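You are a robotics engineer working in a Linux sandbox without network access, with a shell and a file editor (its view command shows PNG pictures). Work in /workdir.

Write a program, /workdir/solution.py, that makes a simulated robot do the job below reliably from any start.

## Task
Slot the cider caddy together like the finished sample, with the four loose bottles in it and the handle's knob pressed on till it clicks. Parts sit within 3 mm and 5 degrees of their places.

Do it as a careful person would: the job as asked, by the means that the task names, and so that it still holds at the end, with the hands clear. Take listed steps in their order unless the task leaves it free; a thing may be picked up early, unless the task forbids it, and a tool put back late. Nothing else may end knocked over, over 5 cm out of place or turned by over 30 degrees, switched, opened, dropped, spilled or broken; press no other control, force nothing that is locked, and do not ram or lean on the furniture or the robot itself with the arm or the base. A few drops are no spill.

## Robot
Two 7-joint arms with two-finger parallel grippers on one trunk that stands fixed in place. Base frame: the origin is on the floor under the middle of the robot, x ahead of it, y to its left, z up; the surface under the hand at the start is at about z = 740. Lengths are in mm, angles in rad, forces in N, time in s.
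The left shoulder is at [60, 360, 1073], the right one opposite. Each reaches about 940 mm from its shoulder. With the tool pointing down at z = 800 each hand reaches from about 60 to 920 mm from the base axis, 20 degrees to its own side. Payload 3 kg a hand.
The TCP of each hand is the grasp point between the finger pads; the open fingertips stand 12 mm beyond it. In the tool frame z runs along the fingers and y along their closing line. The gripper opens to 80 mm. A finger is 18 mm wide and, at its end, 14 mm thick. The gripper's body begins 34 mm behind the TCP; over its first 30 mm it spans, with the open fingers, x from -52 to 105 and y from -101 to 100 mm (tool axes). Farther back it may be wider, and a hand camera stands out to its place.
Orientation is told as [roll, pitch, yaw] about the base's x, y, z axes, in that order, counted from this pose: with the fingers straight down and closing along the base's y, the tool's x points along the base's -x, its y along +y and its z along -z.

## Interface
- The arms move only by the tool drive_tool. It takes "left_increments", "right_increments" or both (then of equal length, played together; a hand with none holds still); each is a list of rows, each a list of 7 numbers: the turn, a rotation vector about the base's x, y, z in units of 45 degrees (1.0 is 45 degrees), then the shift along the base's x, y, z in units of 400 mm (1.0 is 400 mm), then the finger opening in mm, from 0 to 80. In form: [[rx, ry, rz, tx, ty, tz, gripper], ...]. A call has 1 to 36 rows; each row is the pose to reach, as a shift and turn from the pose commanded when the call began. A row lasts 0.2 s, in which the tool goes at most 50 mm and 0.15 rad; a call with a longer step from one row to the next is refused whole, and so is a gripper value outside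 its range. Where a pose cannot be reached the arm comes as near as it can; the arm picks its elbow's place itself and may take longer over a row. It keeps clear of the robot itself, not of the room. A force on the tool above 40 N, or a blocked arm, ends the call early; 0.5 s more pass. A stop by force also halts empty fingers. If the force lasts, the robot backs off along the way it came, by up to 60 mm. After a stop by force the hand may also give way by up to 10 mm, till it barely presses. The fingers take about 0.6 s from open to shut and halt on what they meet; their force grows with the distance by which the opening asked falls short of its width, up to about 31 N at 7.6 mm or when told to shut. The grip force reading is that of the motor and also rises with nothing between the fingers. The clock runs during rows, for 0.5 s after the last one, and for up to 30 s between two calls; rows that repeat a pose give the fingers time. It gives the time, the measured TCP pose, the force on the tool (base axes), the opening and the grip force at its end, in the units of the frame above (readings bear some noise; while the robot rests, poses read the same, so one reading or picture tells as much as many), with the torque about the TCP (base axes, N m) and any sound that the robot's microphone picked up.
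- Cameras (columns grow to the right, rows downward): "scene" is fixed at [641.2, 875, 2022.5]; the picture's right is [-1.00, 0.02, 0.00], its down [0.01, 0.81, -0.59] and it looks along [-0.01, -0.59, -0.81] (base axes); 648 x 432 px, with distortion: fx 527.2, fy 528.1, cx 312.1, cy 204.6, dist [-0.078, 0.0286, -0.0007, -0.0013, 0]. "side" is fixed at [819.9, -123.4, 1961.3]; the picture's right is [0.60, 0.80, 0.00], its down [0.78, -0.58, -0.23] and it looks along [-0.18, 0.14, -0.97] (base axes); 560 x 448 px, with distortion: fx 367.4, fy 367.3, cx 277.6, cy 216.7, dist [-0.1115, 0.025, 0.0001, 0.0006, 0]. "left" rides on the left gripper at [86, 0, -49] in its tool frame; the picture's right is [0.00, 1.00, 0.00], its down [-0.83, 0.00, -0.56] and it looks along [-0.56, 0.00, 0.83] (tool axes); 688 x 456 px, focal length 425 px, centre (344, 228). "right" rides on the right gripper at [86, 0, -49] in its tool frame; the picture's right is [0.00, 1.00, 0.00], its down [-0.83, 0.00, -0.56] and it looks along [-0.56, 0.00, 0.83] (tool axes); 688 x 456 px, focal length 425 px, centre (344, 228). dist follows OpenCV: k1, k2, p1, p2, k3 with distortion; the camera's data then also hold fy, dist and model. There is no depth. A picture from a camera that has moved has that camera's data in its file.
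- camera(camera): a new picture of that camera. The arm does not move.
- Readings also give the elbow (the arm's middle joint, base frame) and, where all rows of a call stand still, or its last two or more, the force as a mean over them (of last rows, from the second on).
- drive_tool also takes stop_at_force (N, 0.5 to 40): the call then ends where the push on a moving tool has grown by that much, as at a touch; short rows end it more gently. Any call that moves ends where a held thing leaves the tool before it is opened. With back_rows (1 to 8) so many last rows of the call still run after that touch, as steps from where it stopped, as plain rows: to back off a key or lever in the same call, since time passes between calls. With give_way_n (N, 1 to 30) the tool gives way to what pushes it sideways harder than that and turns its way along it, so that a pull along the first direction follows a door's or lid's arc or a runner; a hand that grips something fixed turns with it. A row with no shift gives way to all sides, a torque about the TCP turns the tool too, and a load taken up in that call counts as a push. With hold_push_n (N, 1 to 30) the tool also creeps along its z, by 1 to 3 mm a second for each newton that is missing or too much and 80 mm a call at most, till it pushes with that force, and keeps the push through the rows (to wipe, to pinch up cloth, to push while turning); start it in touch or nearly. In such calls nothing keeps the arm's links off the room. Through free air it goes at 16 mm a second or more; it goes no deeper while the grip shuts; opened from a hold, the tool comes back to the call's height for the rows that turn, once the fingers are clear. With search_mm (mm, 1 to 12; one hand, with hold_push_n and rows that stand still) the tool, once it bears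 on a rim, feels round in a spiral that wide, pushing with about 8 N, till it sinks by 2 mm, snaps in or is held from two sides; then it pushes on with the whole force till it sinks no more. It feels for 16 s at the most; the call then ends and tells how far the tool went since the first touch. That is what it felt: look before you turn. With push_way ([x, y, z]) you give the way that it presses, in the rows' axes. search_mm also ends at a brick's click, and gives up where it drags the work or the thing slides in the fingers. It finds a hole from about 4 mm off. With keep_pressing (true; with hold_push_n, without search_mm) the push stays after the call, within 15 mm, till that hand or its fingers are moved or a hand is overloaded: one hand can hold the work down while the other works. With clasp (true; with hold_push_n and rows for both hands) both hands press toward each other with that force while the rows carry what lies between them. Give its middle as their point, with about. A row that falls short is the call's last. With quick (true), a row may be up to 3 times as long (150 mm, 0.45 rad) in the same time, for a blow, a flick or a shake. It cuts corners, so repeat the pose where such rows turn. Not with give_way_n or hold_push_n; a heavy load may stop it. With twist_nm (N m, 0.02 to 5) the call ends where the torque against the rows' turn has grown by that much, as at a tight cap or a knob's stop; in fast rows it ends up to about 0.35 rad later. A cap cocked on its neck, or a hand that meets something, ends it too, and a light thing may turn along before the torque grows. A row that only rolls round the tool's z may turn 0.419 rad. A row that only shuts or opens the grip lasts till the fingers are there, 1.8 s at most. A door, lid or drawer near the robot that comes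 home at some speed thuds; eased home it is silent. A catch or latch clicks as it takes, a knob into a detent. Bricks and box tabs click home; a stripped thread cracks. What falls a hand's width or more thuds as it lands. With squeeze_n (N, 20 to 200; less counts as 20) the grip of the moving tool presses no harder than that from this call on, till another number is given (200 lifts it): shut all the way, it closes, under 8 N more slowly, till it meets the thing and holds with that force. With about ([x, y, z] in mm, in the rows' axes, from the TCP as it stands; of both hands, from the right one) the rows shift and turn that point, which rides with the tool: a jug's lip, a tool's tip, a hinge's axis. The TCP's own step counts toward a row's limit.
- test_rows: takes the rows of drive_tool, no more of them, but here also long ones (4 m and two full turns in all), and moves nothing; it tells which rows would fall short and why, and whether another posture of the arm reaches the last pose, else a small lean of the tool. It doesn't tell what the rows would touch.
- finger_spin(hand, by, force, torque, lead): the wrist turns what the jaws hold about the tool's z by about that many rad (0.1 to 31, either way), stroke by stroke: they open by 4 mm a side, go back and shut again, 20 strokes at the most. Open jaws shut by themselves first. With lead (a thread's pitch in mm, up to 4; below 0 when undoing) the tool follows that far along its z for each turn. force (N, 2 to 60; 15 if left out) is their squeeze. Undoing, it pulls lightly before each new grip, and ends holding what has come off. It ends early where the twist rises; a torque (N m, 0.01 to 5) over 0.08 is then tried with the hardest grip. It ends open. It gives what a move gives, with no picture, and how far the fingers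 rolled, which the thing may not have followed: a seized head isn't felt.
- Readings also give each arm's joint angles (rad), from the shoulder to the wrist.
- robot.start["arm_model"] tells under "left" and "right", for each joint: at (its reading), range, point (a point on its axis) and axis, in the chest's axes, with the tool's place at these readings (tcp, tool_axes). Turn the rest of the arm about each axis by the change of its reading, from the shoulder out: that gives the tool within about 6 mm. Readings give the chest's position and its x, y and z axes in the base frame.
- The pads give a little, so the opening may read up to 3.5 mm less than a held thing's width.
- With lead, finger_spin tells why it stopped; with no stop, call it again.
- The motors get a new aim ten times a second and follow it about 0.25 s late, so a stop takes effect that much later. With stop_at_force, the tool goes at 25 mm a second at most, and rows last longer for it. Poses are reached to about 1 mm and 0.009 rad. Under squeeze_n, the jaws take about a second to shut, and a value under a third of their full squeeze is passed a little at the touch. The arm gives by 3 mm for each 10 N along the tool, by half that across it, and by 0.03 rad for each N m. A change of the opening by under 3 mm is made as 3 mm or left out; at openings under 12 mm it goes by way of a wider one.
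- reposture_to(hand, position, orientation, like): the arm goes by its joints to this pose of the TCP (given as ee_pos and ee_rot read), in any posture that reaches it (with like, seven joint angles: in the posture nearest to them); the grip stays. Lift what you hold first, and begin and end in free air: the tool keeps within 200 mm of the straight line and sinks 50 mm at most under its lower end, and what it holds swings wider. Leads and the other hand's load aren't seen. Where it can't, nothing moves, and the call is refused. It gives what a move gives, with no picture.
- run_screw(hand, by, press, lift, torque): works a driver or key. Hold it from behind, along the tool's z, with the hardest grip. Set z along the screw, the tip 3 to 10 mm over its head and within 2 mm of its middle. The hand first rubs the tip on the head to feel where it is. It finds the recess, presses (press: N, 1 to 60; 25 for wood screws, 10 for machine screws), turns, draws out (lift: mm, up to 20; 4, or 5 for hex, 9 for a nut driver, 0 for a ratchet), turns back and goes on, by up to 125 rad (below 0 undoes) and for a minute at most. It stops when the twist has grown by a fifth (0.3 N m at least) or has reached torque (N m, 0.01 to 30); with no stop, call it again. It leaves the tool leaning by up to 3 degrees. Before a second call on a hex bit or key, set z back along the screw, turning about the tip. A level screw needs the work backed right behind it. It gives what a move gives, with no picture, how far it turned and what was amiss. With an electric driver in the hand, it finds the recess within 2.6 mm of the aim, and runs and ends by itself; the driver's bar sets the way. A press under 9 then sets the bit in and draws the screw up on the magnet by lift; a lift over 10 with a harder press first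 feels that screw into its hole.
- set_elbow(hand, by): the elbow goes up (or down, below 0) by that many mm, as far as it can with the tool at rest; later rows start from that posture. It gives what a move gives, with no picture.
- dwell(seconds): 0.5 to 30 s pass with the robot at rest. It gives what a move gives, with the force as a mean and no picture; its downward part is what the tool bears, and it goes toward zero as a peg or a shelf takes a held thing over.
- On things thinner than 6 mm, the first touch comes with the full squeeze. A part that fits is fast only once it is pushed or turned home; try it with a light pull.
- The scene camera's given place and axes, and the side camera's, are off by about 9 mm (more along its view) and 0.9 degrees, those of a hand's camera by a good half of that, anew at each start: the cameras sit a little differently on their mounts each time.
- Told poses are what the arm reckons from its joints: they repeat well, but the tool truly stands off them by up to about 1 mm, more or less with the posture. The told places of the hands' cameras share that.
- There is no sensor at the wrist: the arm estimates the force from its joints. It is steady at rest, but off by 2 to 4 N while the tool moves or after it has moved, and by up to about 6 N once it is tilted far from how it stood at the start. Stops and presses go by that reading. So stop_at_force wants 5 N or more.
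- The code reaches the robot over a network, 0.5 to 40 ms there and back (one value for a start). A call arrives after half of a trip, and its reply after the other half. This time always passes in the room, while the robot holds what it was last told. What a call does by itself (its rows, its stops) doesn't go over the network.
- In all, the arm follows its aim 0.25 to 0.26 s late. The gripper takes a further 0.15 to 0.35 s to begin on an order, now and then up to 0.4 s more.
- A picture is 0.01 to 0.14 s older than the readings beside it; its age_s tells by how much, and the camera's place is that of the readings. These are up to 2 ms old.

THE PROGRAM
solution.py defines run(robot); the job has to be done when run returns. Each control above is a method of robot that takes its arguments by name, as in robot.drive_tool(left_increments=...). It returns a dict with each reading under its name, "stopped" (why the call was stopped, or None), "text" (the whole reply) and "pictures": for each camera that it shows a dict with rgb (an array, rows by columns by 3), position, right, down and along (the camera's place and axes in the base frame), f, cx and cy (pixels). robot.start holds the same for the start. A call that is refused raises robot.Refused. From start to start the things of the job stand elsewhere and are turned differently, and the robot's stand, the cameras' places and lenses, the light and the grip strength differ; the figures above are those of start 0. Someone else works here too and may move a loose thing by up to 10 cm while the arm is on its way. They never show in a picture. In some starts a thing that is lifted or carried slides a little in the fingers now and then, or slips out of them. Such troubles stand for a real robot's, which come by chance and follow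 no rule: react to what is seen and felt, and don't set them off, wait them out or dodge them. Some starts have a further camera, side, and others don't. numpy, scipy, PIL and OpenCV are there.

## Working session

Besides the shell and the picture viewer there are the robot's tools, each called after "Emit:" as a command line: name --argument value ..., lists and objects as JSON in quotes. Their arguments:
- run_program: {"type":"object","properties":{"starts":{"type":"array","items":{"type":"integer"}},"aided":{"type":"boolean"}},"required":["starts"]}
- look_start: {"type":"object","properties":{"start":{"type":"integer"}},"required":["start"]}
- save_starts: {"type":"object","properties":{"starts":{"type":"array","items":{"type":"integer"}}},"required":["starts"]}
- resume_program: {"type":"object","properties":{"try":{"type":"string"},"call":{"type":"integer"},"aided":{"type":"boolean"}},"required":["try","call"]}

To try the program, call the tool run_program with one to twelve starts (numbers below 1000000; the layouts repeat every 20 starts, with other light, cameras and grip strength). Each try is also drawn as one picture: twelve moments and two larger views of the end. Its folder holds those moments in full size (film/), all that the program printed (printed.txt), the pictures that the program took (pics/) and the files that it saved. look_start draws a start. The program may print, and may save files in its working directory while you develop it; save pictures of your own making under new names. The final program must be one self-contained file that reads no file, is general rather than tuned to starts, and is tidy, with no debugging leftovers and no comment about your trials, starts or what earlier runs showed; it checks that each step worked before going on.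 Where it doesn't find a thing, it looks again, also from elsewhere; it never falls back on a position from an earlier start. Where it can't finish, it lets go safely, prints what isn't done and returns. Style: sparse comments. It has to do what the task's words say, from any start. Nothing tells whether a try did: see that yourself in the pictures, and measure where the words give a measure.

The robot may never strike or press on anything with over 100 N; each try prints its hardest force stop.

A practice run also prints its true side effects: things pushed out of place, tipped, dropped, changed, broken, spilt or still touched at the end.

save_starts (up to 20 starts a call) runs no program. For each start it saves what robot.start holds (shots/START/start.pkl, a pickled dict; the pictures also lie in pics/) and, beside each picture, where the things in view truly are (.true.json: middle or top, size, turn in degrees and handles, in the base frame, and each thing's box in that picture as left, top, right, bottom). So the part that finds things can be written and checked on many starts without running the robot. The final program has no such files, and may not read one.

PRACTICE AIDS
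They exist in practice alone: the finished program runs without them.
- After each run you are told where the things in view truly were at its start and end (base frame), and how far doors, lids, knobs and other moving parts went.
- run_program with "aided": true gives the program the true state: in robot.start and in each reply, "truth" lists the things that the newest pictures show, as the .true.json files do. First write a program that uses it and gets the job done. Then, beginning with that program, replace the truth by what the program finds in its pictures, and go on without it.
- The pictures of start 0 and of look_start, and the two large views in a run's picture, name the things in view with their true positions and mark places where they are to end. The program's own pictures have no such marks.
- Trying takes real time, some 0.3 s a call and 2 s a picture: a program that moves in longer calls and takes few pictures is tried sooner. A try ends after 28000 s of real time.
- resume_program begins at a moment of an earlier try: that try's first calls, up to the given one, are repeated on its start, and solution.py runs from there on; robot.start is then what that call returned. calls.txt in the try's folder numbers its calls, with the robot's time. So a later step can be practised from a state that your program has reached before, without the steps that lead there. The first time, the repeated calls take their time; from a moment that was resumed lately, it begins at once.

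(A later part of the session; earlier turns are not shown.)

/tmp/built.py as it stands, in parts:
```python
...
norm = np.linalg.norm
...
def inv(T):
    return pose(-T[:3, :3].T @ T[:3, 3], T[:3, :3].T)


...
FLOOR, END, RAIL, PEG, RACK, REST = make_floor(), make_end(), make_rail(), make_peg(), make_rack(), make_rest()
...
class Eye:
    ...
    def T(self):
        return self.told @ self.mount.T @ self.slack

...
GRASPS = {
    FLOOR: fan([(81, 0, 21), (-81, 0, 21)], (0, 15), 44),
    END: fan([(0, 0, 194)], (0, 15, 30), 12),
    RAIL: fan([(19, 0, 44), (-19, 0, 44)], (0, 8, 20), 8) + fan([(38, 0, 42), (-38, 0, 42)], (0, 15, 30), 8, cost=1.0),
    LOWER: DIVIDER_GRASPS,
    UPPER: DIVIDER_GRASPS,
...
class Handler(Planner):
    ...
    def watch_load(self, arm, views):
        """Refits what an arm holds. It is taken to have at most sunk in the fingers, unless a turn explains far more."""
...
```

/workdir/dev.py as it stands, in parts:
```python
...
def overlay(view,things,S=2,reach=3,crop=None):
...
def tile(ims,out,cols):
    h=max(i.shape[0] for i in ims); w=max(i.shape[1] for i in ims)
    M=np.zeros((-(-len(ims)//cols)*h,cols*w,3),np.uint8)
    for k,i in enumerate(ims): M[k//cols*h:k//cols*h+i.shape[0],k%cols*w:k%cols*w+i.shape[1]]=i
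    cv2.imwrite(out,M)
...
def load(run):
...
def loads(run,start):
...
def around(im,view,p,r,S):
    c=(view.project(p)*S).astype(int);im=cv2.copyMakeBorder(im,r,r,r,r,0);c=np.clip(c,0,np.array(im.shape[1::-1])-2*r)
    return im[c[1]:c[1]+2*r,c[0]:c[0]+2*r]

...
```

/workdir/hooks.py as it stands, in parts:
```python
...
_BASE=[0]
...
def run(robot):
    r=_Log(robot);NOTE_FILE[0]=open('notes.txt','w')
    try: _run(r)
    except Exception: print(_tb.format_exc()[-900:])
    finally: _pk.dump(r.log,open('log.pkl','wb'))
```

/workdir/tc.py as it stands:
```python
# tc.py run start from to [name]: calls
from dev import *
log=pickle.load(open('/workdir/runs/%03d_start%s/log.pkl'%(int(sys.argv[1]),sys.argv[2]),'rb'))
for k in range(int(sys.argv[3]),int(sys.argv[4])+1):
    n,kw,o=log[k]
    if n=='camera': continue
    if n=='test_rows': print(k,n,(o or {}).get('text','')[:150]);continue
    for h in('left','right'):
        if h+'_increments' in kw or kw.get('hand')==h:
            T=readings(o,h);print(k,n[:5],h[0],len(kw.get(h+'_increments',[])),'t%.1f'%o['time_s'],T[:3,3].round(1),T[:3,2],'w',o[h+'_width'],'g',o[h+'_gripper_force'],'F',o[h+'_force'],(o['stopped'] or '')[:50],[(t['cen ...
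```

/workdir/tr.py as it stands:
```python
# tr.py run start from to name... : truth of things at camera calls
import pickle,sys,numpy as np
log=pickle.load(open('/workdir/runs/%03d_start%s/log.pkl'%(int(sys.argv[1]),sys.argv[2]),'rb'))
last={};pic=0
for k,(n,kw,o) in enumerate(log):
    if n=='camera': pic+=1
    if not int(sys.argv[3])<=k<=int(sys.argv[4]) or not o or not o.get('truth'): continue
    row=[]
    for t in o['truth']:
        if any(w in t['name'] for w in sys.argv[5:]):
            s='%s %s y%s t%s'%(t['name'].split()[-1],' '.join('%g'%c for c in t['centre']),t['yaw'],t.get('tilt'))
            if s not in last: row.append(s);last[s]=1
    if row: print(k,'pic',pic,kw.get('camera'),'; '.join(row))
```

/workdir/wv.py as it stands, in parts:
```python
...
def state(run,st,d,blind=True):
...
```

```bash
cd /workdir && grep -v "stops so far 1, the hardest at 40 N'\]" runs/022_start10/notes.txt | awk '/^shift peg \[ 468/,/^INJECT rail/' | cut -c1-200 | head -90; python3 tr.py 22 10 374 520 peg floor | cut -c1-200 | head -50
```

```text
shift peg [ 468. -164.  740.] [0. 0. 1.] right 4.873881779287523
spot peg [ 1. 57.] [ 0.82 -0.64 -0.07 -0.   -0.   -0.  ]
spot peg [ 1. 44.] [ 0.06  0.23  0.32 -0.   -0.    0.  ]
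grip peg 20.2 [ 0.94 -0.36  0.51 -0.   -0.    0.  ]
load peg 0.0 0.90/122 [-0.26  0.01 -1.43 -0.02 -0.08  0.04] [0.9  0.84 0.84 0.89]
spot peg [  0.96 170.  ] [-0.24 -0.05 -0.47  0.    0.01  0.01]
--- step 12 call 404 pic 106 cpu 75
fill peg right 6.6 [ 0.    9.56 46.82] [-0.   -0.89 -0.45]
spot peg [ 1. 92.] [ 0.41  0.21  0.15 -0.    0.01 -0.  ]
spot peg [ 1. 92.] [ 0.1   0.34 -0.02  0.    0.   -0.  ]
grip peg 25.4 [ 0.01  0.19  0.15 -0.    0.   -0.01]
  raise the left camera cannot get a view of the peg ['work_on', 'serve', 'fill', 'watch_seat', 'send_watcher', 'approach']
no watcher
watch 0.83 floor 0.00/0 [-0.8 -0.5 -0.3  0.  -0.  -0.1]
load peg 0.2 1.00/30 [ 0.22 -8.27 -0.93 -9.25 -0.1   0.41] [0.58 0.52 0.59 0.57 0.52 0.43 0.8 ]
watch 0.60 floor 0.93/14 [-0.8  0.1  0.1  0.   0.   0. ]
load peg 0.0 1.00/32 [ 0.02 -0.12  0.8   0.01 -0.01  0.05] [1.]
watch 0.61 floor 0.00/0 [ 0.1 -0.2 -0.  -0.  -0.   0. ]
load peg 0.0 0.97/32 [-0.01 -0.14  1.07  0.01 -0.02 -0.01] [0.97]
watch 0.64 floor 0.00/0 [ 0.2  0.5  0.   0.   0.  -0.1]
load peg 0.0 1.00/32 [-0.   -0.15  1.17  0.01 -0.01  0.  ] [1.]
pushed True [-0.2 -2.4 -0.3] [-0.3 -2.8 -0.9] 23.258039312726353
caught 1
watch 0.66 floor 0.00/0 [-0.1 -0.4 -0.   0.  -0.   0. ]
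load peg 0.0 1.00/32 [-0.02 -0.15  1.08  0.01 -0.02 -0.02] [1.]
watch 0.57 floor 0.00/0 [-0.   0.3 -0.  -0.  -0.  -0. ]
load peg 0.0 0.97/32 [-0.02 -0.15  1.08  0.01 -0.02 -0.03] [0.97]
pushed True [-0.9 -3.  -1.8] [-0.7 -2.9  0.2] 23.040075148296822
caught 1
watch 0.62 floor 0.00/0 [ 0.1  0.1 -0.   0.   0.  -0. ]
load peg 0.0 1.00/32 [-0.01 -0.15  1.12  0.01 -0.01  0.02] [1.]
watch 0.58 floor 0.00/0 [-0.1 -0.5 -0.1 -0.  -0.   0.1]
load peg 0.0 1.00/32 [ 0.01 -0.15  1.12  0.01 -0.02  0.01] [1.]
pushed True [ 1.1 -4.4  1.1] [-0.9 -2.   1.6] 23.076677669094405
caught 1
watch 0.66 floor 0.00/0 [-0.   0.5 -0.   0.   0.  -0. ]
load peg 0.0 1.00/32 [ 0.   -0.14  1.04  0.01 -0.02 -0.02] [1.]
watch 0.57 floor 0.00/1 [ 0.  -0.4 -0.  -0.  -0.   0. ]
load peg 0.0 1.00/32 [ 0.02 -0.14  1.05  0.01 -0.01  0.  ] [1.]
pushed True [ 1.  -2.9  0.5] [-0.9 -2.2  1.2] 23.464208983665394
caught 1
watch 0.71 floor 0.00/0 [-0.  -0.3  0.  -0.  -0.   0. ]
load peg 0.0 0.97/32 [-0.01 -0.14  1.07  0.01 -0.02 -0.  ] [0.97]
watch 0.56 floor 0.00/0 [-0.1 -0.1 -0.   0.  -0.   0.1]
load peg 0.0 0.97/32 [ 0.03 -0.15  0.99  0.01 -0.02  0.01] [0.97]
pushed True [-1.1 -4.3  2. ] [0.4 0.1 0.5] 23.13901417400709
caught 1
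watch 0.66 floor 0.00/0 [-0.   0.5 -0.   0.   0.  -0. ]
load peg 0.0 1.00/32 [-0.03 -0.16  1.12  0.01 -0.02  0.02] [1.]
watch 0.60 floor 0.00/0 [ 0.  -0.2 -0.  -0.  -0.   0. ]
load peg 0.0 0.97/32 [-0.01 -0.15  0.94  0.01 -0.02 -0.02] [0.97]
pushed True [-0.3 -3.8  1.5] [ 0.6 -0.1  0.7] 22.99880860281899
caught 1
watch 0.62 floor 0.00/0 [ 0.   0.1 -0.  -0.  -0.  -0.1]
load peg 0.0 1.00/32 [ 0.   -0.16  1.03  0.01 -0.02 -0.  ] [1.]
watch 0.48 floor 0.00/0 [ 0.6 -2.  -0.   0.  -0.   0.3]
watch 0.46 floor 0.00/0 [ 0.6 -2.1 -0.   0.  -0.   0.3]
  raise the floor is not where it was ['fill', 'insert', 'line_up', 'look', 'watch', '__init__']
TROUBLE the floor is not where it was
  raise the left camera cannot get a view of the peg ['recover', 'free_hands', 'put_away', 'set_down', 'send_watcher', 'approach']
no watcher
load peg 0.0 1.00/32 [-0.04 -0.12  1.24  0.01 -0.01 -0.05] [1.]
spot peg [ 0.27 44.  ] [-0.16  0.01  0.17  0.    0.   -0.  ]
spot peg [ 0.27 44.  ] [-0.15  0.    0.12  0.    0.    0.01]
  raise the peg is not where it was ['recover', 'free_hands', 'put_away', 'set_down', 'spot_check', '__init__']
TROUBLE the peg is not where it was
caddy 0.832972972972973 [[  0.14  -0.99   0.   590.17]
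 [  0.99   0.14   0.01 -37.3 ]
 [ -0.01   0.     1.   740.12]
 [  0.     0.     0.     1.  ]]
watch 0.92 floor 0.87/533 [-1.6 -0.4 -0.2  0.   0.   0.2] floor 0.87/533 [-1.6 -0.4 -0.2  0.   0.   0.2] lower divider 0.85/292 [-2.1 -0.5 -0.5 -0.1 -0.   0.3] upper divider 0.90/284 [ 0.  -0.5 -0.1 -
review floor 0.87/533 lower divider 0.85/292 upper divider 0.90/284 end 0.96/926 end 0.96/894 peg 0.97/66
hunt 2 peg [ 456.  -427.8  766. ] pics [148, 149, 150, 151] call 540
  guess 0.35 0.96 0.0 [ 453.87 -420.86  766.  ] [-0. -0.  1.]
  guess -0.54 0.19 -2.8 [ 580.37 -127.97  773.68] [-0.02  0.01  1.  ]
  guess 0.69 0.96 0.0 [ 453.87 -420.86  766.  ] [0. 0. 1.]
  guess 0.61 0.96 0.0 [ 453.87 -420.86  766.  ] [-0. -0.  1.]
  guess 0.57 0.96 0.0 [ 453.87 -420.86  766.  ] [-0. -0.  1.]
  guess 0.55 0.4 -0.0 [ 453.67 -420.29  766.  ] [-0.  0.  1.]
  guess 0.55 0.41 -0.0 [ 453.74 -420.64  766.  ] [-0.  0.  1.]
  guess 0.54 0.96 0.0 [ 453.87 -420.86  766.  ] [0. 0. 1.]
  guess 0.53 0.5 0.6 [ 453.7 -421.   769.5] [-0.33 -0.01 -0.94]
  guess 0.53 0.35 -0.0 [ 454.95 -422.52  766.  ] [0. 0. 1.]
found peg 0.97 [ 454.14 -420.8   766.  ] [0. 0. 1.]
review holder 0.96/847 bottle 0.82/689 knob 1.00/290 peg 0.99/508
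--- step 13 call 546 pic 154 cpu 91
correct upper divider [2.71 1.4 ] 14
--- step 14 call 546 pic 154 cpu 92
correct upper divider [2.71 1.4 ] 14
--- step 15 call 546 pic 154 cpu 93
374 pic 98 None floor 590 -38 754 y82.0 t0; peg 604 50 770 y172.0 t0; peg 562 -415 766 y110.0 t0
388 pic 102 None peg 563 -416 766 y111.0 t0
389 pic 102 None peg 563 -416 806 y111.0 t0
391 pic 102 None peg 487 -274 855 y-36.0 t0
392 pic 102 None peg 468 -162 790 y-109.0 t0
397 pic 104 None peg 468 -163 774 y-109.0 t0
398 pic 104 None peg 468 -163 775 y-109.0 t0
400 pic 104 None peg 468 -163 766 y-109.0 t0
401 pic 104 None peg 467 -163 766 y-109.0 t0
417 pic 108 None peg 468 -163 766 y-108.0 t0
418 pic 108 None peg 468 -163 806 y-108.0 t0
420 pic 108 None peg 484 -182 960 y105.0 t1
421 pic 108 None peg 575 -138 811 y-8.0 t0
424 pic 110 None peg 575 -143 813 y-8.0 t9
427 pic 112 None peg 575 -144 813 y-8.0 t9
428 pic 112 None peg 574 -144 812 y-8.0 t10
429 pic 112 None peg 574 -143 813 y-8.0 t9
430 pic 112 None peg 577 -130 802 y-8.0 t9
434 pic 114 None peg 577 -130 802 y-8.0 t10
435 pic 114 None peg 577 -130 800 y-8.0 t9
436 pic 114 None peg 577 -129 793 y-8.0 t9
443 pic 118 None peg 577 -130 801 y-8.0 t10
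444 pic 118 None peg 577 -130 801 y-8.0 t9
445 pic 118 None peg 577 -130 793 y-8.0 t9
451 pic 122 None peg 576 -128 801 y-8.0 t9
452 pic 122 None peg 577 -128 801 y-8.0 t10
453 pic 122 None peg 576 -129 801 y-8.0 t9
457 pic 124 None peg 576 -129 800 y-8.0 t9
460 pic 126 None peg 576 -130 800 y-8.0 t9
461 pic 126 None peg 578 -131 801 y-8.0 t10
462 pic 126 None peg 576 -131 801 y-8.0 t10
463 pic 126 None peg 577 -131 793 y-8.0 t10
466 pic 128 None peg 576 -130 800 y-8.0 t10
469 pic 130 None peg 577 -129 800 y-8.0 t10
470 pic 130 None peg 576 -130 801 y-8.0 t9
471 pic 130 None peg 577 -129 801 y-8.0 t9
472 pic 130 None peg 604 51 770 y172.0 t0
478 pic 134 None peg 578 -130 800 y-8.0 t10
479 pic 134 None peg 578 -130 801 y-8.0 t10
480 pic 134 None peg 579 -130 801 y-8.0 t9
481 pic 134 None peg 579 -131 793 y-8.0 t9
484 pic 136 None peg 579 -131 801 y-8.0 t9
487 pic 138 None peg 578 -128 801 y-8.0 t9
488 pic 138 None peg 578 -128 802 y-9.0 t10
489 pic 138 None peg 577 -128 801 y-8.0 t9
492 pic 140 None peg 577 -128 840 y-8.0 t9
494 pic 140 None peg 482 -346 838 y138.0 t9
495 pic 140 None peg 455 -424 792 y-168.0 t10
498 pic 142 None peg 455 -424 774 y-168.0 t10
499 pic 142 None peg 456 -424 776 y-168.0 t10
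```

```bash
cd /workdir && cat rw.py wv.py | head -70; sed -n 1,60p dev.py
```

```text
# rw.py run start : replay with the src of that run, dump the state at each watch with a held thing
import sys,glob,os
run,st=int(sys.argv[1]),int(sys.argv[2])
src=open('/workdir/dev.py').read().replace("/workdir/src/*.py",f"/workdir/src_{run:03d}/*.py").replace('/tmp/built.py',f'/tmp/built{st}.py');exec(src)
r=Replay(int(sys.argv[1]),st);NOTE_FILE[0]=open('/dev/null','w');D=[];cnt=[0];first={}
_snap=Arm.snap
def sn(a):
    v=_snap(a);v.pic=cnt[0];cnt[0]+=1;return v
Arm.snap=sn
_take=Arm.take
def tk(a,t,hold,g): _take(a,t,hold,g);first[a]=(a.hold,r.k)
Arm.take=tk
_w=Handler.watch
def w(b,arm,views,extra=None,caddy=True,play=IN_HAND):
    ix=b.things.index
    d=dict(call=r.k,side=arm.side,pics=[v.pic for v in views],things=[(t.name,t.T) for t in b.things],mounts={a.side:a.mount.T for a in b.arms},caddy=caddy,play=play,
      floor=ix(b.floor),seats=[s.thing and ix(s.thing) for s in b.seats],held=arm.held and ix(arm.held),hold=arm.hold,first=first.get(arm),T=arm.T,extra={ix(t):s for t,s in (extra or {}).items()},grasp=arm.grasp and (arm.grasp.T,arm.grasp.width))
    D.append(d);return _w(b,arm,views,extra,caddy,play)
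Handler.watch=w
try: run_(r) if 0 else globals()['run'](r) if callable(globals()['run']) else None
except End as e: print(e)
pickle.dump(D,open(f'/workdir/ws/{sys.argv[1]}_{st}.pkl','wb'));print(st,len(D),r.k,len(r.log))
from dev import *
_P={}
def pics_of(run,st):
    if (run,st) not in _P: _P.clear();_P[run,st]=loads(run,st)
    return _P[run,st]
def state(run,st,d,blind=True):
    log,pics=pics_of(run,st)
    class R: start=log[0][2]
    b=Job(R);b.things+=[Thing(SH[n],T) for n,T in d['things']];b.floor=b.things[d['floor']];b.sample=b.things[1:16]
    for s,k in zip(b.seats,d['seats']): s.thing=None if k is None else b.things[k]
    for a in b.arms: a.mount.T=d['mounts'][a.side];a.read(pics[d['pics'][0]]['o'])
    arm=getattr(b,d['side'])
    if d['held'] is not None: arm.take(b.things[d['held']],d['first'][0] if blind else d['hold'],Grasp(*d['grasp']))
    views=[mkview(pics[k],getattr(b,pics[k]['hand']).mount) for k in d['pics']]
    return b,arm,views
if __name__=='__main__':
    run,st=int(sys.argv[1]),int(sys.argv[2]);D=pickle.load(open(f'ws/{run}_{st}.pkl','rb'));ims=[]
    for c in map(int,sys.argv[3:]):
        d=next(d for d in D if d['call']>=c);b,arm,views=state(run,st,d);print(d['call'],d['pics'])
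        for v in views:
            im=overlay(v,[arm.held]+b.things,S=2);ims.append(around(im,v,arm.held.middle,300,2))
    tile(ims,'v/a.png',2)
import sys,os,glob,json,pickle,time
_src=''.join(open(f).read() for f in sorted(glob.glob('/workdir/src/*.py')))
open('/tmp/built.py','w').write(_src)
exec(compile(_src,'/tmp/built.py','exec'))
np.set_printoptions(precision=2,suppress=True,linewidth=200)
CAM0=pose((86,0,-48.2),turn([-0.468,-0.468,1.5193]))
def toolof(p): return pose(p['position'],np.array([p['right'],p['down'],p['along']]).T)@inv(CAM0)
def truth_things(tr):
    out=[]
    for x in tr:
        n=x['name'];c=x['centre'];T=at(c[0],c[1],x['foot_top_z'][0],x['yaw'])
        if n=='caddy floor': out.append(Thing(FLOOR,T))
        elif n=='caddy end': out.append(Thing(END,T))
        elif n=='caddy rail':
            out.append(Thing(RAIL,T))
            out.append(Thing(RACK,at(c[0],c[1],740,x['yaw']+(0 if c[1]>[y for y in tr if y['name']=='caddy floor'][0]['centre'][1] else 180))))
        elif n=='caddy divider': out.append(Thing(UPPER if x['tilt']>90 else LOWER,T))
        elif n=='locking peg': out.append(Thing(PEG,T))
        elif n=='pear cider bottle': out.append(Thing(BOTTLE,T))
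        elif n=='handle knob': out.append(Thing(KNOB,T))
        elif n=='key holder': out.append(Thing(HOLDER,T))
        elif n=='caddy handle':
            out.append(Thing(HANDLE,at(*c,x['yaw'])@spin(X,90)@at(z=-93.5)))
            out.append(Thing(REST,at(c[0],c[1],740,x['yaw']-90)))
    return out
def truth(s): return truth_things(json.load(open(f'/workdir/shots/{s}/pics/000_scene.true.json'))['things'])
def overlay(view,things,S=2,reach=3,crop=None):
    im=cv2.resize(view.rgb[...,::-1].astype(np.uint8),None,fx=S,fy=S,interpolation=cv2.INTER_CUBIC)
    for t in things:
        e=Edges(view,t,[o for o in things if o is not t],reach)
        if not e.count: continue
        r=e.residuals()
        for q,a,w in zip(view.project(apply(t.T,e.points)),r,e.weights):
            cv2.circle(im,tuple(int(v) for v in (q+.5)*S*4-2),4,(0,255,0) if abs(a)<1.2 and w>.1 else (0,0,255),-1,cv2.LINE_AA,2)
    return im
def tile(ims,out,cols):
    h=max(i.shape[0] for i in ims); w=max(i.shape[1] for i in ims)
    M=np.zeros((-(-len(ims)//cols)*h,cols*w,3),np.uint8)
    for k,i in enumerate(ims): M[k//cols*h:k//cols*h+i.shape[0],k%cols*w:k%cols*w+i.shape[1]]=i
    cv2.imwrite(out,M)
def faces(shape,things,views,reach=3,fold=(0,1),thr=0.12,minw=6):
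    keys={};rows=[]
    lathe=isinstance(shape.solids[0],Lathe)
    def key(p,n):
        p=p.copy();n=n.copy()
        if lathe:
            r=np.hypot(*p[:2]);n=np.array([(n[:2]@p[:2])/r,0,n[2]]);p=np.array([r,0,p[2]])
        for a in fold:
            if p[a]<0: p[a]*=-1;n[a]*=-1
        n=np.round(n,2)+0.
        k=(tuple(n.tolist()),round(float(n@p)*2)/2 if np.abs(n).max()>.99 else ('z',int(p[2]//(10 if lathe else 25))*(10 if lathe else 25)))
        return keys.setdefault(k,len(keys))
    for v in views:
        for t in things:
            if t.shape is not shape: continue
            e=Edges(v,t,[o for o in things if o is not t],reach)
            if not e.count: continue
            r=e.residuals();J=e.slopes()[0][:,:3]
            for i,k in enumerate(e.index):
                n1,n2=shape.n1[k],shape.n2[k]
```

```bash
cd /workdir && cat >> hooks.py <<'EOF'
_WS=[]
def _rec(name):
    f=getattr(Handler,name)
    def w(b,x,views,*rest):
        ix=lambda t:b.things.index(t) if t in b.things else None;arm=x if isinstance(x,Arm) else b.left
        _WS.append(dict(f=name,call=len(b.left.robot.log)-1+_BASE[0],side=arm.side,pics=[v.pic for v in views],things=[(t.name,t.T) for t in b.things],mounts={a.side:a.mount.T for a in b.arms},
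            floor=ix(b.floor),seats=[ix(s.thing) for s in b.seats],held=ix(arm.held),hold=arm.hold,first=[arm.first_hold],thing=ix(x),extra={ix(t):s for t,s in (rest and rest[0] or {}).items()},grasp=arm.grasp and (arm.grasp.T,arm.grasp.width)))
        return f(b,x,views,*rest)
    setattr(Handler,name,w)
for _n in('watch','watch_load','spot_check'): _rec(_n)
EOF
sed -i "s/    finally: _pk.dump(r.log,open('log.pkl','wb'))/    finally: _pk.dump(r.log,open('log.pkl','wb'));_pk.dump(_WS,open('ws.pkl','wb'))/" hooks.py
sed -n 60,200p dev.py | grep -n "^def \|^class " ; cat > x1.py <<'EOF'
from wv import *
from e5 import real
log,pics=loads(22,10)
w=pickle.load(open('runs/022_start10/s12.pkl','rb'));meta=pickle.load(open('runs/022_start10/s12.meta','rb'))
g=[g for g in GRASPS[PEG] if np.allclose(g.T[:3,3],[0,9.56,46.82],atol=.02)][0]
k=[i for i,(n,T) in enumerate(w[0]) if n=='peg' and norm(T[:2,3]-[468,-163])<9][0]
d=dict(things=w[0],floor=0,seats=meta['seats'],mounts=w[1],pics=[108,109],side='right',held=k,first=[inv(g.T)],hold=inv(g.T),grasp=(g.T,g.width))
b,arm,views=state(22,10,d);print([pics[i]['hand'] for i in d['pics']])
ims=[around(overlay(views[0],[arm.held]+b.things,S=2),views[0],arm.held.middle,300,2)]
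b.watch_load(arm,views)
ims+=[around(overlay(views[0],[arm.held]+b.things,S=2),views[0],arm.held.middle,300,2)]
tile(ims,'v/a.png',2)
EOF
python3 x1.py
```

```text
15:def readings(o,h): return pose(o[h+'_ee_pos'],Rotation.from_euler('xyz',o[h+'_ee_rot']).as_matrix()@DOWN)
16:def load(run):
25:def loads(run,start):
34:def survey(s):
38:def paint(c):
41:def solved(s):
46:def around(im,view,p,r,S):
50:def mkview(p,mount):
53:class End(BaseException): pass
54:class Replay:
69:def world(run,s):
74:def faces_multi(shape,data,**k):
['right', 'left']
load peg 0.2 0.97/30 [ 0.15 -7.96 -0.97 -9.06 -0.07  0.37] [0.58 0.32 0.57 0.56 0.55 0.57 0.77]
```

View /workdir/v/a.png

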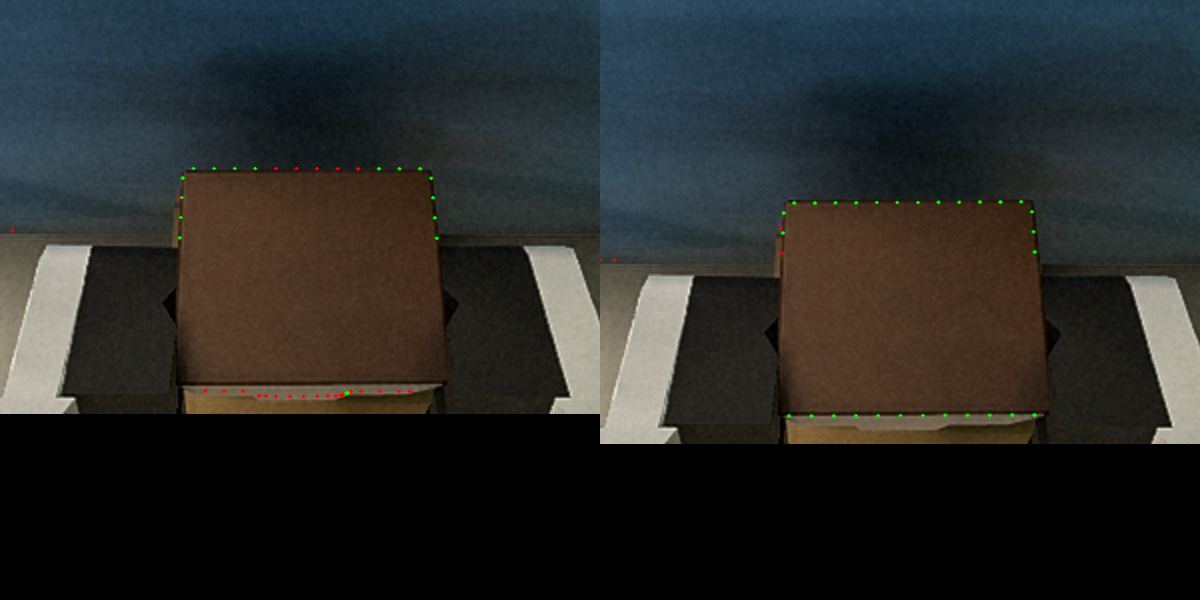

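```bash
cd /workdir && grep -B14 -A3 "^TROUBLE the peg is not" runs/022_start9/notes.txt | cut -c1-220; grep -B10 -A8 "^caught" runs/022_start9/notes.txt | cut -c1-200; for s in 5 6 8 9 10 11; do echo $s; grep "^load" runs/022_start$s/notes.txt | awk '$3!="0.0" && $4!="0.0"' | cut -c1-150 | head -8; done
```

```text
--- step 12 call 424 pic 114 cpu 97
fill peg right 13.1 [-0.   -8.78 47.88] [ 0.    0.69 -0.72]
spot peg [ 0.92 92.  ] [ 0.26  1.22  0.1   0.01 -0.01  0.01]
spot peg [ 0.92 92.  ] [ 0.54 -0.04  0.05 -0.   -0.   -0.03]
grip peg 25.4 [-0.29  0.3   0.17  0.   -0.   -0.  ]
watch 0.77 floor 0.63/198 [-0.9 -0.2  0.4  0.  -0.  -0.3]
load peg 0.15 0.76/136 [-0.26 -1.11  0.38 -0.12  0.49  0.21] [0.58 0.52 0.17 0.2  0.6  0.61]
watch 0.71 floor 0.52/188 [ 0.2  0.2  0.2  0.  -0.   0.1]
load peg 0.0 0.64/135 [-0.03  0.08  0.06 -0.02  0.01  0.03] [0.64 0.4  0.4  0.33 0.49 0.49]
watch 0.73 floor 0.62/168 [-1.  -0.3  0.5  0.   0.  -0. ]
load peg 0.0 0.66/68 [-0.02 -0.12 -0.07  0.01  0.04  0.02] [0.66 0.38 0.27 0.27 0.5  0.51]
pushed False [-0.1 -0.4  3.2] [-0.7  0.1  0.5] 0.6360108177320211
watch 0.70 floor 0.56/179 [ 0.9  0.3  0.1 -0.   0.   0.1] peg 0.47/127 [-0.4 -0.5  0.6 -0.2  0.3  0.3]
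  raise the peg is not where it was ['<genexpr>', 'work_on', 'serve', 'fill', 'leave', '__init__']
TROUBLE the peg is not where it was
hunt 1 peg [640.21  26.86 769.58] pics [124, 125, 126, 127] call 475
  guess 0.41 0.86 -0.2 [639.35  26.94 770.19] [ 0.01 -0.01  1.  ]
  guess 0.41 0.86 -0.2 [639.31  27.   770.1 ] [ 0.01 -0.01  1.  ]
spot end [  0.98 200.  ] [ 0.07 -1.    0.07 -0.   -0.01 -0.  ]
spot end [  0.97 165.  ] [-0.06 -0.27  0.1  -0.    0.   -0.  ]
grip end 12.0 [-0.06 -0.63 -0.27 -0.01 -0.   -0.  ]
watch 0.80 floor 0.88/381 [ 0.1  0.4 -0.2  0.   0.  -0.1]
load end 0.0 0.96/443 [-0.09  0.53  0.62  0.12  0.03 -0.01] [0.96]
watch 0.81 floor 0.92/354 [-0.1 -0.3 -0.2  0.   0.   0. ]
load end 0.0 0.96/461 [ 0.22  0.7   0.25  0.17 -0.05 -0.02] [0.96]
watch 0.79 floor 0.87/342 [ 0.1 -0.3 -0.2  0.  -0.  -0.1]
load end 0.0 0.94/382 [-0.18  0.44 -0.43  0.08  0.07  0.01] [0.94 0.88 0.88 0.88]
pushed True [-0.3 -1.1 -1.6] [ 0.5 -0.3 -1.7] 6.398585650126272
caught 1
watch 0.83 floor 0.91/337 [ 0.3  0.2 -0.3  0.   0.   0.1]
load end 0.0 0.97/460 [-0.52  0.39  0.03  0.08  0.15 -0.02] [0.97]
watch 0.79 floor 0.91/347 [ 0.1  0.5 -0.2  0.   0.   0. ]
load end 0.0 0.97/462 [-0.69  0.47  0.44  0.11  0.19  0.02] [0.97]
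watch 0.81 floor 0.89/305 [-1.6 -0.3 -0.2 -0.   0.  -0.2]
load end 0.0 0.95/332 [-0.2   1.07 -0.5   0.24  0.07  0.07] [0.95 0.89 0.89 0.88]
pushed False [ 1.   1.4 -1.6] [-0.5 -0.8 -2.8] -0.13604932166575642
watch 0.85 floor 0.88/349 [ 0.2 -0.1 -0.1  0.   0.   0. ] end 0.95/454 [ 0.5 -0.3 -0.2 -0.1 -0.   0.2]
5
load rail 0.15 0.95/169 [ 0.21 -0.8  -0.06 -0.95  0.21  0.2 ] [0.78 0.75 0.75 0.76 0.8  0.8 ]
load knob 0.06 0.70/92 [-1.53  0.03  0.08  0.09  0.03  0.  ] [0.62 0.64 0.51 0.01 0.5  0.55]
load knob 0.15 0.82/33 [ 1.91 -0.26 -0.41  0.01 -0.33  0.03] [0.67 0.64 0.64 0.11 0.67 0.67]
6
8
load peg 0.15 0.67/45 [ 0.11  1.64  0.33  3.11 -0.16  0.02] [0.51 0.5  0.5  0.08 0.52 0.49 0.4  0.51 0.34 0.18 0.14 0.  ]
load bottle 0.06 0.62/239 [ -0.81   0.39 -10.76   0.15   0.3   -0.  ] [0.49 0.43 0.44 0.56]
9
load peg 0.15 0.76/136 [-0.26 -1.11  0.38 -0.12  0.49  0.21] [0.58 0.52 0.17 0.2  0.6  0.61]
load rail 0.15 0.93/242 [ 1.    0.19 -3.83 -0.09  3.84 -0.08] [0.37 0.33 0.34 0.32 0.78 0.78]
load handle 0.2 0.92/13 [  3.41   0.19  -1.39  -0.11 -21.14  -0.04] [ 0.28  0.36  0.04 -0.    0.17  0.49 -0.02  0.21 -0.02  0.72]
load knob 0.15 0.77/88 [-0.94 -0.07  0.91  0.21  0.25  0.02] [0.6  0.51 0.19 0.25 0.62 0.62]
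10
load lower divider 0.06 0.77/119 [ 0.01 -0.12 -7.2  -0.05  0.04 -0.09] [0.71 0.65 0.7  0.71 0.55 0.55]
load peg 0.2 1.00/30 [ 0.22 -8.27 -0.93 -9.25 -0.1   0.41] [0.58 0.52 0.59 0.57 0.52 0.43 0.8 ]
11
load peg 0.15 0.90/117 [-0.03 -4.73  0.12 -4.93  0.17 -0.12] [0.38 0.29 0.39 0.03 0.75 0.75]
```

```bash
cd /workdir && python3 tc.py 22 5 126 160 | cut -c1-220; grep -A12 "^shift bottle" runs/022_start5/notes.txt | head -30 | cut -c1-200
```

```text
126 drive r 2 t250.6 [ 663.7 -110.5  765.6] [ 0. -0. -1.] w 43.9 g 29.0 F [2.3, 0.1, 0.2]  []
127 drive r 8 t252.8 [ 663.7 -110.6  806. ] [ 0.  0. -1.] w 43.9 g 29.0 F [1.2, 0.4, -3.0]  []
128 test_rows every row is in reach
129 drive r 19 t257.4 [601.6  24.6 789.9] [-0.  0. -1.] w 43.9 g 29.2 F [1.4, -0.1, -2.0]  []
130 test_rows every row is in reach
131 drive l 20 t263.4 [ 514.3  143.2 1173.5] [ 0.  0. -1.] w 80.0 g 0.1 F [0.3, 1.3, 0.2]  []
132 drive l 17 t267.4 [ 692.2  -93.8 1046.3] [ 0.06 -0.03 -1.  ] w 80.0 g 0.1 F [1.2, 0.2, 0.0]  []
135 drive r 5 t269.3 [600.9  24.3 773.2] [-0.  0. -1.] w 43.9 g 28.7 F [2.4, -0.4, -2.4]  []
136 drive r 1 t270.0 [601.3  24.2 771.6] [ 0. -0. -1.] w 43.9 g 29.2 F [1.8, 0.1, -1.1]  []
137 drive r 1 t270.7 [601.4  24.3 773.5] [-0.   -0.01 -1.  ] w 43.9 g 29.0 F [2.0, 0.1, -1.3]  []
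138 drive r 12 t273.4 [601.5  24.3 765.2] [ 0. -0. -1.] w 43.9 g 29.1 F [1.1, -0.3, -2.4] stopped in row 10 (right hand): the force on the t []
139 drive r 2 t274.7 [601.3  23.5 765.2] [ 0. -0. -1.] w 55.9 g 0.1 F [1.0, 0.0, -1.3]  []
140 drive r 9 t277.0 [601.4  23.3 805.1] [ 0. -0. -1.] w 55.9 g 0.1 F [1.3, -0.3, -1.5]  []
143 set_e r 0 t282.3 [601.4  23.4 805.1] [ 0. -0. -1.] w 55.9 g 0.1 F [1.2, -0.2, -1.6]  []
144 drive r 10 t286.1 [601.2  23.2 854.8] [ 0. -0. -1.] w 55.9 g 0.1 F [0.8, -0.1, -0.1]  []
145 drive r 30 t289.5 [600.7  22.9 916. ] [ 0. -0. -1.] w 55.9 g 0.1 F [1.6, 0.5, -0.2]  []
146 test_rows every row is in reach
147 drive r 28 t298.9 [ 290.7 -609.4 1130.2] [ 0.  0. -1.] w 55.9 g 0.0 F [1.6, 0.6, -0.6]  []
148 test_rows every row is in reach
149 drive l 20 t303.7 [ 401.2  413.9 1106.4] [-0.    0.01 -1.  ] w 80.0 g 0.0 F [0.4, -1.3, 1.6]  []
150 drive l 10 t306.2 [ 290.   610.2 1129.7] [ 0.  0. -1.] w 80.0 g 0.0 F [0.8, -1.1, -0.1]  []
151 test_rows every row is in reach
152 drive r 20 t311.9 [556.5  -9.5 944. ] [-0. -0. -1.] w 29.9 g 0.0 F [1.7, 0.0, -0.1]  []
153 drive r 15 t316.2 [617.4 127.4 865.3] [ 0.5  -0.01 -0.87] w 29.9 g 0.0 F [1.4, -1.4, -0.4]  []
155 drive r 6 t318.0 [634.6 127.  835.4] [ 0.5   0.01 -0.87] w 29.9 g 0.0 F [0.4, -1.3, -0.3]  []
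157 drive r 5 t319.6 [642.4 127.5 821.6] [ 0.5   0.01 -0.87] w 29.9 g 0.0 F [0.4, 0.3, -0.3]  []
158 drive r 6 t321.4 [654.1 127.  801.8] [ 0.5   0.01 -0.87] w 29.9 g 0.1 F [0.8, -0.8, -0.1]  []
159 drive r 2 t322.7 [654.1 127.  801.9] [ 0.5   0.01 -0.87] w 8.1 g 29.8 F [0.9, -0.7, 0.0]  []
160 drive r 8 t324.8 [653.8 127.4 842.9] [ 0.5   0.01 -0.87] w 8.1 g 28.8 F [1.3, -1.1, -2.3]  []
shift bottle [ 492. -560.  740.] [0. 0. 1.] right 1.0318802573251675
spot bottle [  0.73 136.  ] [-2.32 -0.02  0.16 -0.    0.01 -0.01]
spot bottle [  0.7 109. ] [-0.63  0.2   0.04  0.    0.01 -0.  ]
grip bottle 25.5 [-0.04  0.01  0.19 -0.    0.   -0.  ]
load bottle 0.0 0.74/154 [ 0.2  -0.38 -0.4  -0.2   0.   -0.  ] [0.74]
spot bottle [  0.79 154.  ] [ 0.56 -0.38 -0.25 -0.01 -0.   -0.01]
--- step 2 call 116 pic 30 cpu 53
spot floor [  0.93 145.  ] [-0.44 -0.08 -0.05  0.   -0.01 -0.  ]
spot floor [  0.9 142. ] [-0.06  0.05  0.47  0.    0.    0.  ]
grip floor 43.9 [-0.07 -0.1  -0.01  0.   -0.   -0.  ]
load floor 0.0 0.87/272 [ 0.23 -0.35  0.1  -0.11 -0.12  0.14] [0.87 0.81 0.81 0.81]
spot floor [  0.85 396.  ] [-0.05 -0.18  0.3   0.   -0.    0.  ]
--- step 3 call 142 pic 36 cpu 56
```

```bash
cd /workdir && grep -B7 -A6 "REPLY 612" runs/022_start8/notes.txt | cut -c1-160; python3 tc.py 22 8 600 632 | cut -c1-260 | grep -v "every row"; echo; grep -A30 "^found knob" runs/022_start5/notes.txt | cut -c1-160 | grep -v guess
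```

```text
watch 0.91 floor 0.75/75 [ 0.2  0.1 -0.   0.  -0.  -0. ] bottle 0.75/134 [ 0.9 -0.5 -0.   0.1 -0.  -0. ]
placed bottle [0.98 0.05] [ 0.68 -0.64 -0.    0.05  0.   -0.  ]
--- step 18 call 598 pic 168 cpu 151
fill bottle right 2.6 [  0.   0. 126.] [ 0.  0. -1.]
spot bottle [  0.68 138.  ] [-0.26 -0.49 -0.09 -0.   -0.   -0.  ]
spot bottle [  0.66 140.  ] [ 0.24 -0.41 -0.2  -0.    0.   -0.03]
grip bottle 26.3 [-0.4   0.43  0.31  0.   -0.   -0.01]
  REPLY 612 ['right hand out of reach, approached as far as the arm can row 1']
  raise no clear way for the right arm ['advance', '<genexpr>', 'work_on', 'serve', 'fill', 'travel']
TROUBLE no clear way for the right arm
load bottle 0.0 0.59/220 [ 0.57  0.57 -0.19  0.22 -0.17  0.  ] [0.59]
spot bottle [  0.81 277.  ] [-0.07  0.16 -0.72  0.    0.   -0.02]
--- step 19 call 629 pic 174 cpu 188
fill bottle right 6.7 [  0.   0. 126.] [ 0.  0. -1.]
600 drive l 15 t1013.8 [ 289.9  609.8 1129.7] [-0.  0. -1.] w 79.6 g 0.1 F [-0.7, 0.6, 1.2]  []
602 drive r 22 t1019.1 [ 659.5 -524.1  941. ] [-0.  0. -1.] w 50.0 g 0.0 F [0.1, -0.8, -1.7]  []
604 drive r 6 t1020.9 [ 660.3 -524.4  906. ] [-0.  0. -1.] w 50.0 g 0.0 F [1.2, 1.4, -1.1]  []
606 drive r 5 t1022.5 [ 659.6 -523.7  890.1] [-0.  0. -1.] w 50.0 g 0.1 F [0.6, 1.0, -2.0]  []
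607 drive r 1 t1023.3 [ 660.9 -524.3  890.1] [ 0.   -0.01 -1.  ] w 50.0 g 0.0 F [0.4, 0.7, -1.1]  []
608 drive r 1 t1024.0 [ 659.5 -524.5  889.3] [ 0.  0. -1.] w 50.0 g 0.1 F [-0.5, 0.7, -0.9]  []
609 drive r 6 t1025.8 [ 660.7 -523.8  865.9] [ 0.  0. -1.] w 50.0 g 0.2 F [0.0, 0.6, 0.6]  []
610 drive r 2 t1027.1 [ 660.6 -523.8  865.4] [-0. -0. -1.] w 26.3 g 43.8 F [-0.1, 1.2, 0.8]  []
611 drive r 8 t1029.3 [ 660.6 -523.7  905.9] [ 0.  0. -1.] w 26.3 g 44.4 F [1.5, -0.4, -4.6]  []
612 set_e r 0 t1047.5 [ 660.6 -524.2  905.1] [ 0.  0. -1.] w 26.3 g 44.1 F [0.7, -0.7, -3.6]  []
613 drive r 9 t1067.5 [ 660.7 -523.5  945.5] [ 0.  0. -1.] w 26.3 g 44.3 F [1.3, 2.1, -5.6]  []
615 drive r 7 t1069.9 [ 660.1 -463.4  890.8] [-0. -0. -1.] w 26.3 g 44.1 F [1.4, -1.0, -4.7]  []
617 drive l 24 t1075.6 [ 613.9 -204.6 1031.2] [ 0.07 -0.39 -0.92] w 79.6 g 0.0 F [-1.3, 0.2, 1.1]  []
620 drive r 5 t1077.3 [ 660.8 -463.5  873.7] [-0.   -0.01 -1.  ] w 26.3 g 43.4 F [0.1, -0.5, -3.8]  []
621 drive r 1 t1078.1 [ 660.  -464.4  874.8] [-0.01 -0.   -1.  ] w 26.3 g 44.0 F [0.6, -0.6, -4.5]  []
622 drive r 1 t1078.8 [ 659.5 -464.4  873.7] [ 0.  0. -1.] w 26.3 g 44.1 F [1.2, -0.6, -4.3]  []
623 drive r 11 t1081.2 [ 660.2 -463.9  865.8] [-0.  0. -1.] w 26.3 g 44.2 F [1.7, -0.7, -4.2] stopped in row 9 (right hand): the force on the to []
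624 drive r 2 t1082.3 [ 660.3 -463.9  865.9] [ 0.  0. -1.] w 40.3 g 0.1 F [1.4, -0.9, -1.1]  []
625 drive r 9 t1084.6 [ 659.7 -464.   905.8] [ 0.  0. -1.] w 40.3 g 0.1 F [-0.3, -1.2, -1.2]  []
628 drive r 10 t1087.3 [ 659.7 -463.7  956.1] [ 0.  0. -1.] w 40.3 g 0.1 F [-0.3, -0.1, -2.0]  []
629 drive r 9 t1089.7 [ 660.1 -464.   999.6] [ 0.  0. -1.] w 40.3 g 0.0 F [-0.6, 0.6, -2.2]  []
631 drive l 24 t1096.2 [ 290.   609.8 1129.7] [ 0. -0. -1.] w 79.6 g 0.0 F [0.2, -0.5, 3.1]  []

found knob 0.9 [ 541.3  -244.39  750.5 ] [ 0.  0. -1.]
watch 0.90 floor 0.79/400 [ 0.1  0.1 -0.   0.1  0.1 -0. ] floor 0.79/400 [ 0.1  0.1 -0.   0.1  0.1 -0. ] end 0.88/579 [ 0.2 -0.6 -0.5 -0.1 -0.1 -0. ] end 0.94/1
review floor 0.79/400 end 0.88/579 end 0.94/1069 peg 0.85/20 peg 0.90/364 rail 0.97/493 rail 0.91/374 handle 0.86/468 bottle 0.83/302 bottle 0.78/236 bottle 0.8
--- step 22 call 777 pic 208 cpu 183
fill knob right+ 19.7 [ 0.  0. 17.] [ 0.  0. -1.]
spot knob [ 0.85 75.  ] [ 0.32  0.24  0.16 -0.   -0.01  0.02]
spot knob [ 0.9 70. ] [-0.57  0.12  0.15 -0.   -0.    0.01]
  raise the left arm was stopped: out of reach ['pick', 'take_hold', 'close_on', 'settle', '_mv', 'move']
TROUBLE the left arm was stopped: out of reach
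--- step 23 call 788 pic 210 cpu 196
shift knob [ 432. -188.  740.] [0. 0. 1.] left+ 9.51961040249507
  raise the left arm was stopped: out of reach ['take_hold', 'park', 'park', 'travel', '_mv', 'move']
TROUBLE the left arm was stopped: out of reach
--- step 24 call 790 pic 210 cpu 211
shift knob [ 432. -188.  740.] [0. 0. 1.] left+ 9.51961040249507
spot knob [ 0.84 70.  ] [ 0.1  -0.92 -0.01  0.   -0.   -0.01]
spot knob [ 0.78 69.  ] [-0.5   0.11 -0.15  0.   -0.   -0.02]
grip knob 26.7 [-0.36  0.36  0.05  0.   -0.   -0.  ]
load knob 0.0 0.56/85 [ 0.27 -0.04 -0.15  0.01 -0.03  0.  ] [0.56 0.55 0.13 0.01 0.4  0.43 0.55 0.35 0.26 0.27 0.11 0.09]
grip knob 27.4 [-0.35  0.   -0.29  0.   -0.   -0.  ]
load knob 0.0 1.00/53 [ 0.14  0.12  0.71  0.01  0.02 -0.  ] [1.]
spot knob [  1. 108.] [ 0.18  0.31  0.39  0.   -0.01  0.02]
--- step 25 call 830 pic 218 cpu 232
fill knob right 4.2 [-1.37  0.   18.76] [ 0.34  0.   -0.94]
spot knob [ 1. 54.] [ 0.95 -0.62 -0.25 -0.   -0.    0.01]
spot knob [ 0.98 54.  ] [ 0.38 -0.16 -0.   -0.   -0.    0.03]
grip knob 26.9 [-0.06  0.14  0.   -0.    0.01  0.01]
watch 0.87 floor 0.84/43 [-0.9  0.5 -0.4  0.  -0.1  0. ]
load knob 0.0 0.77/93 [-1.24 -0.03 -0.03  0.04  0.01  0.  ] [0.77 0.7  0.6  0.02 0.61 0.61]
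watch 0.88 floor 0.83/42 [ 0.1 -0.  -0.3  0.1 -0.1  0. ]
load knob 0.0 0.76/93 [-1.17 -0.02 -0.03  0.05  0.03  0.  ] [ 0.76  0.72  0.52 -0.03  0.61  0.61]
```

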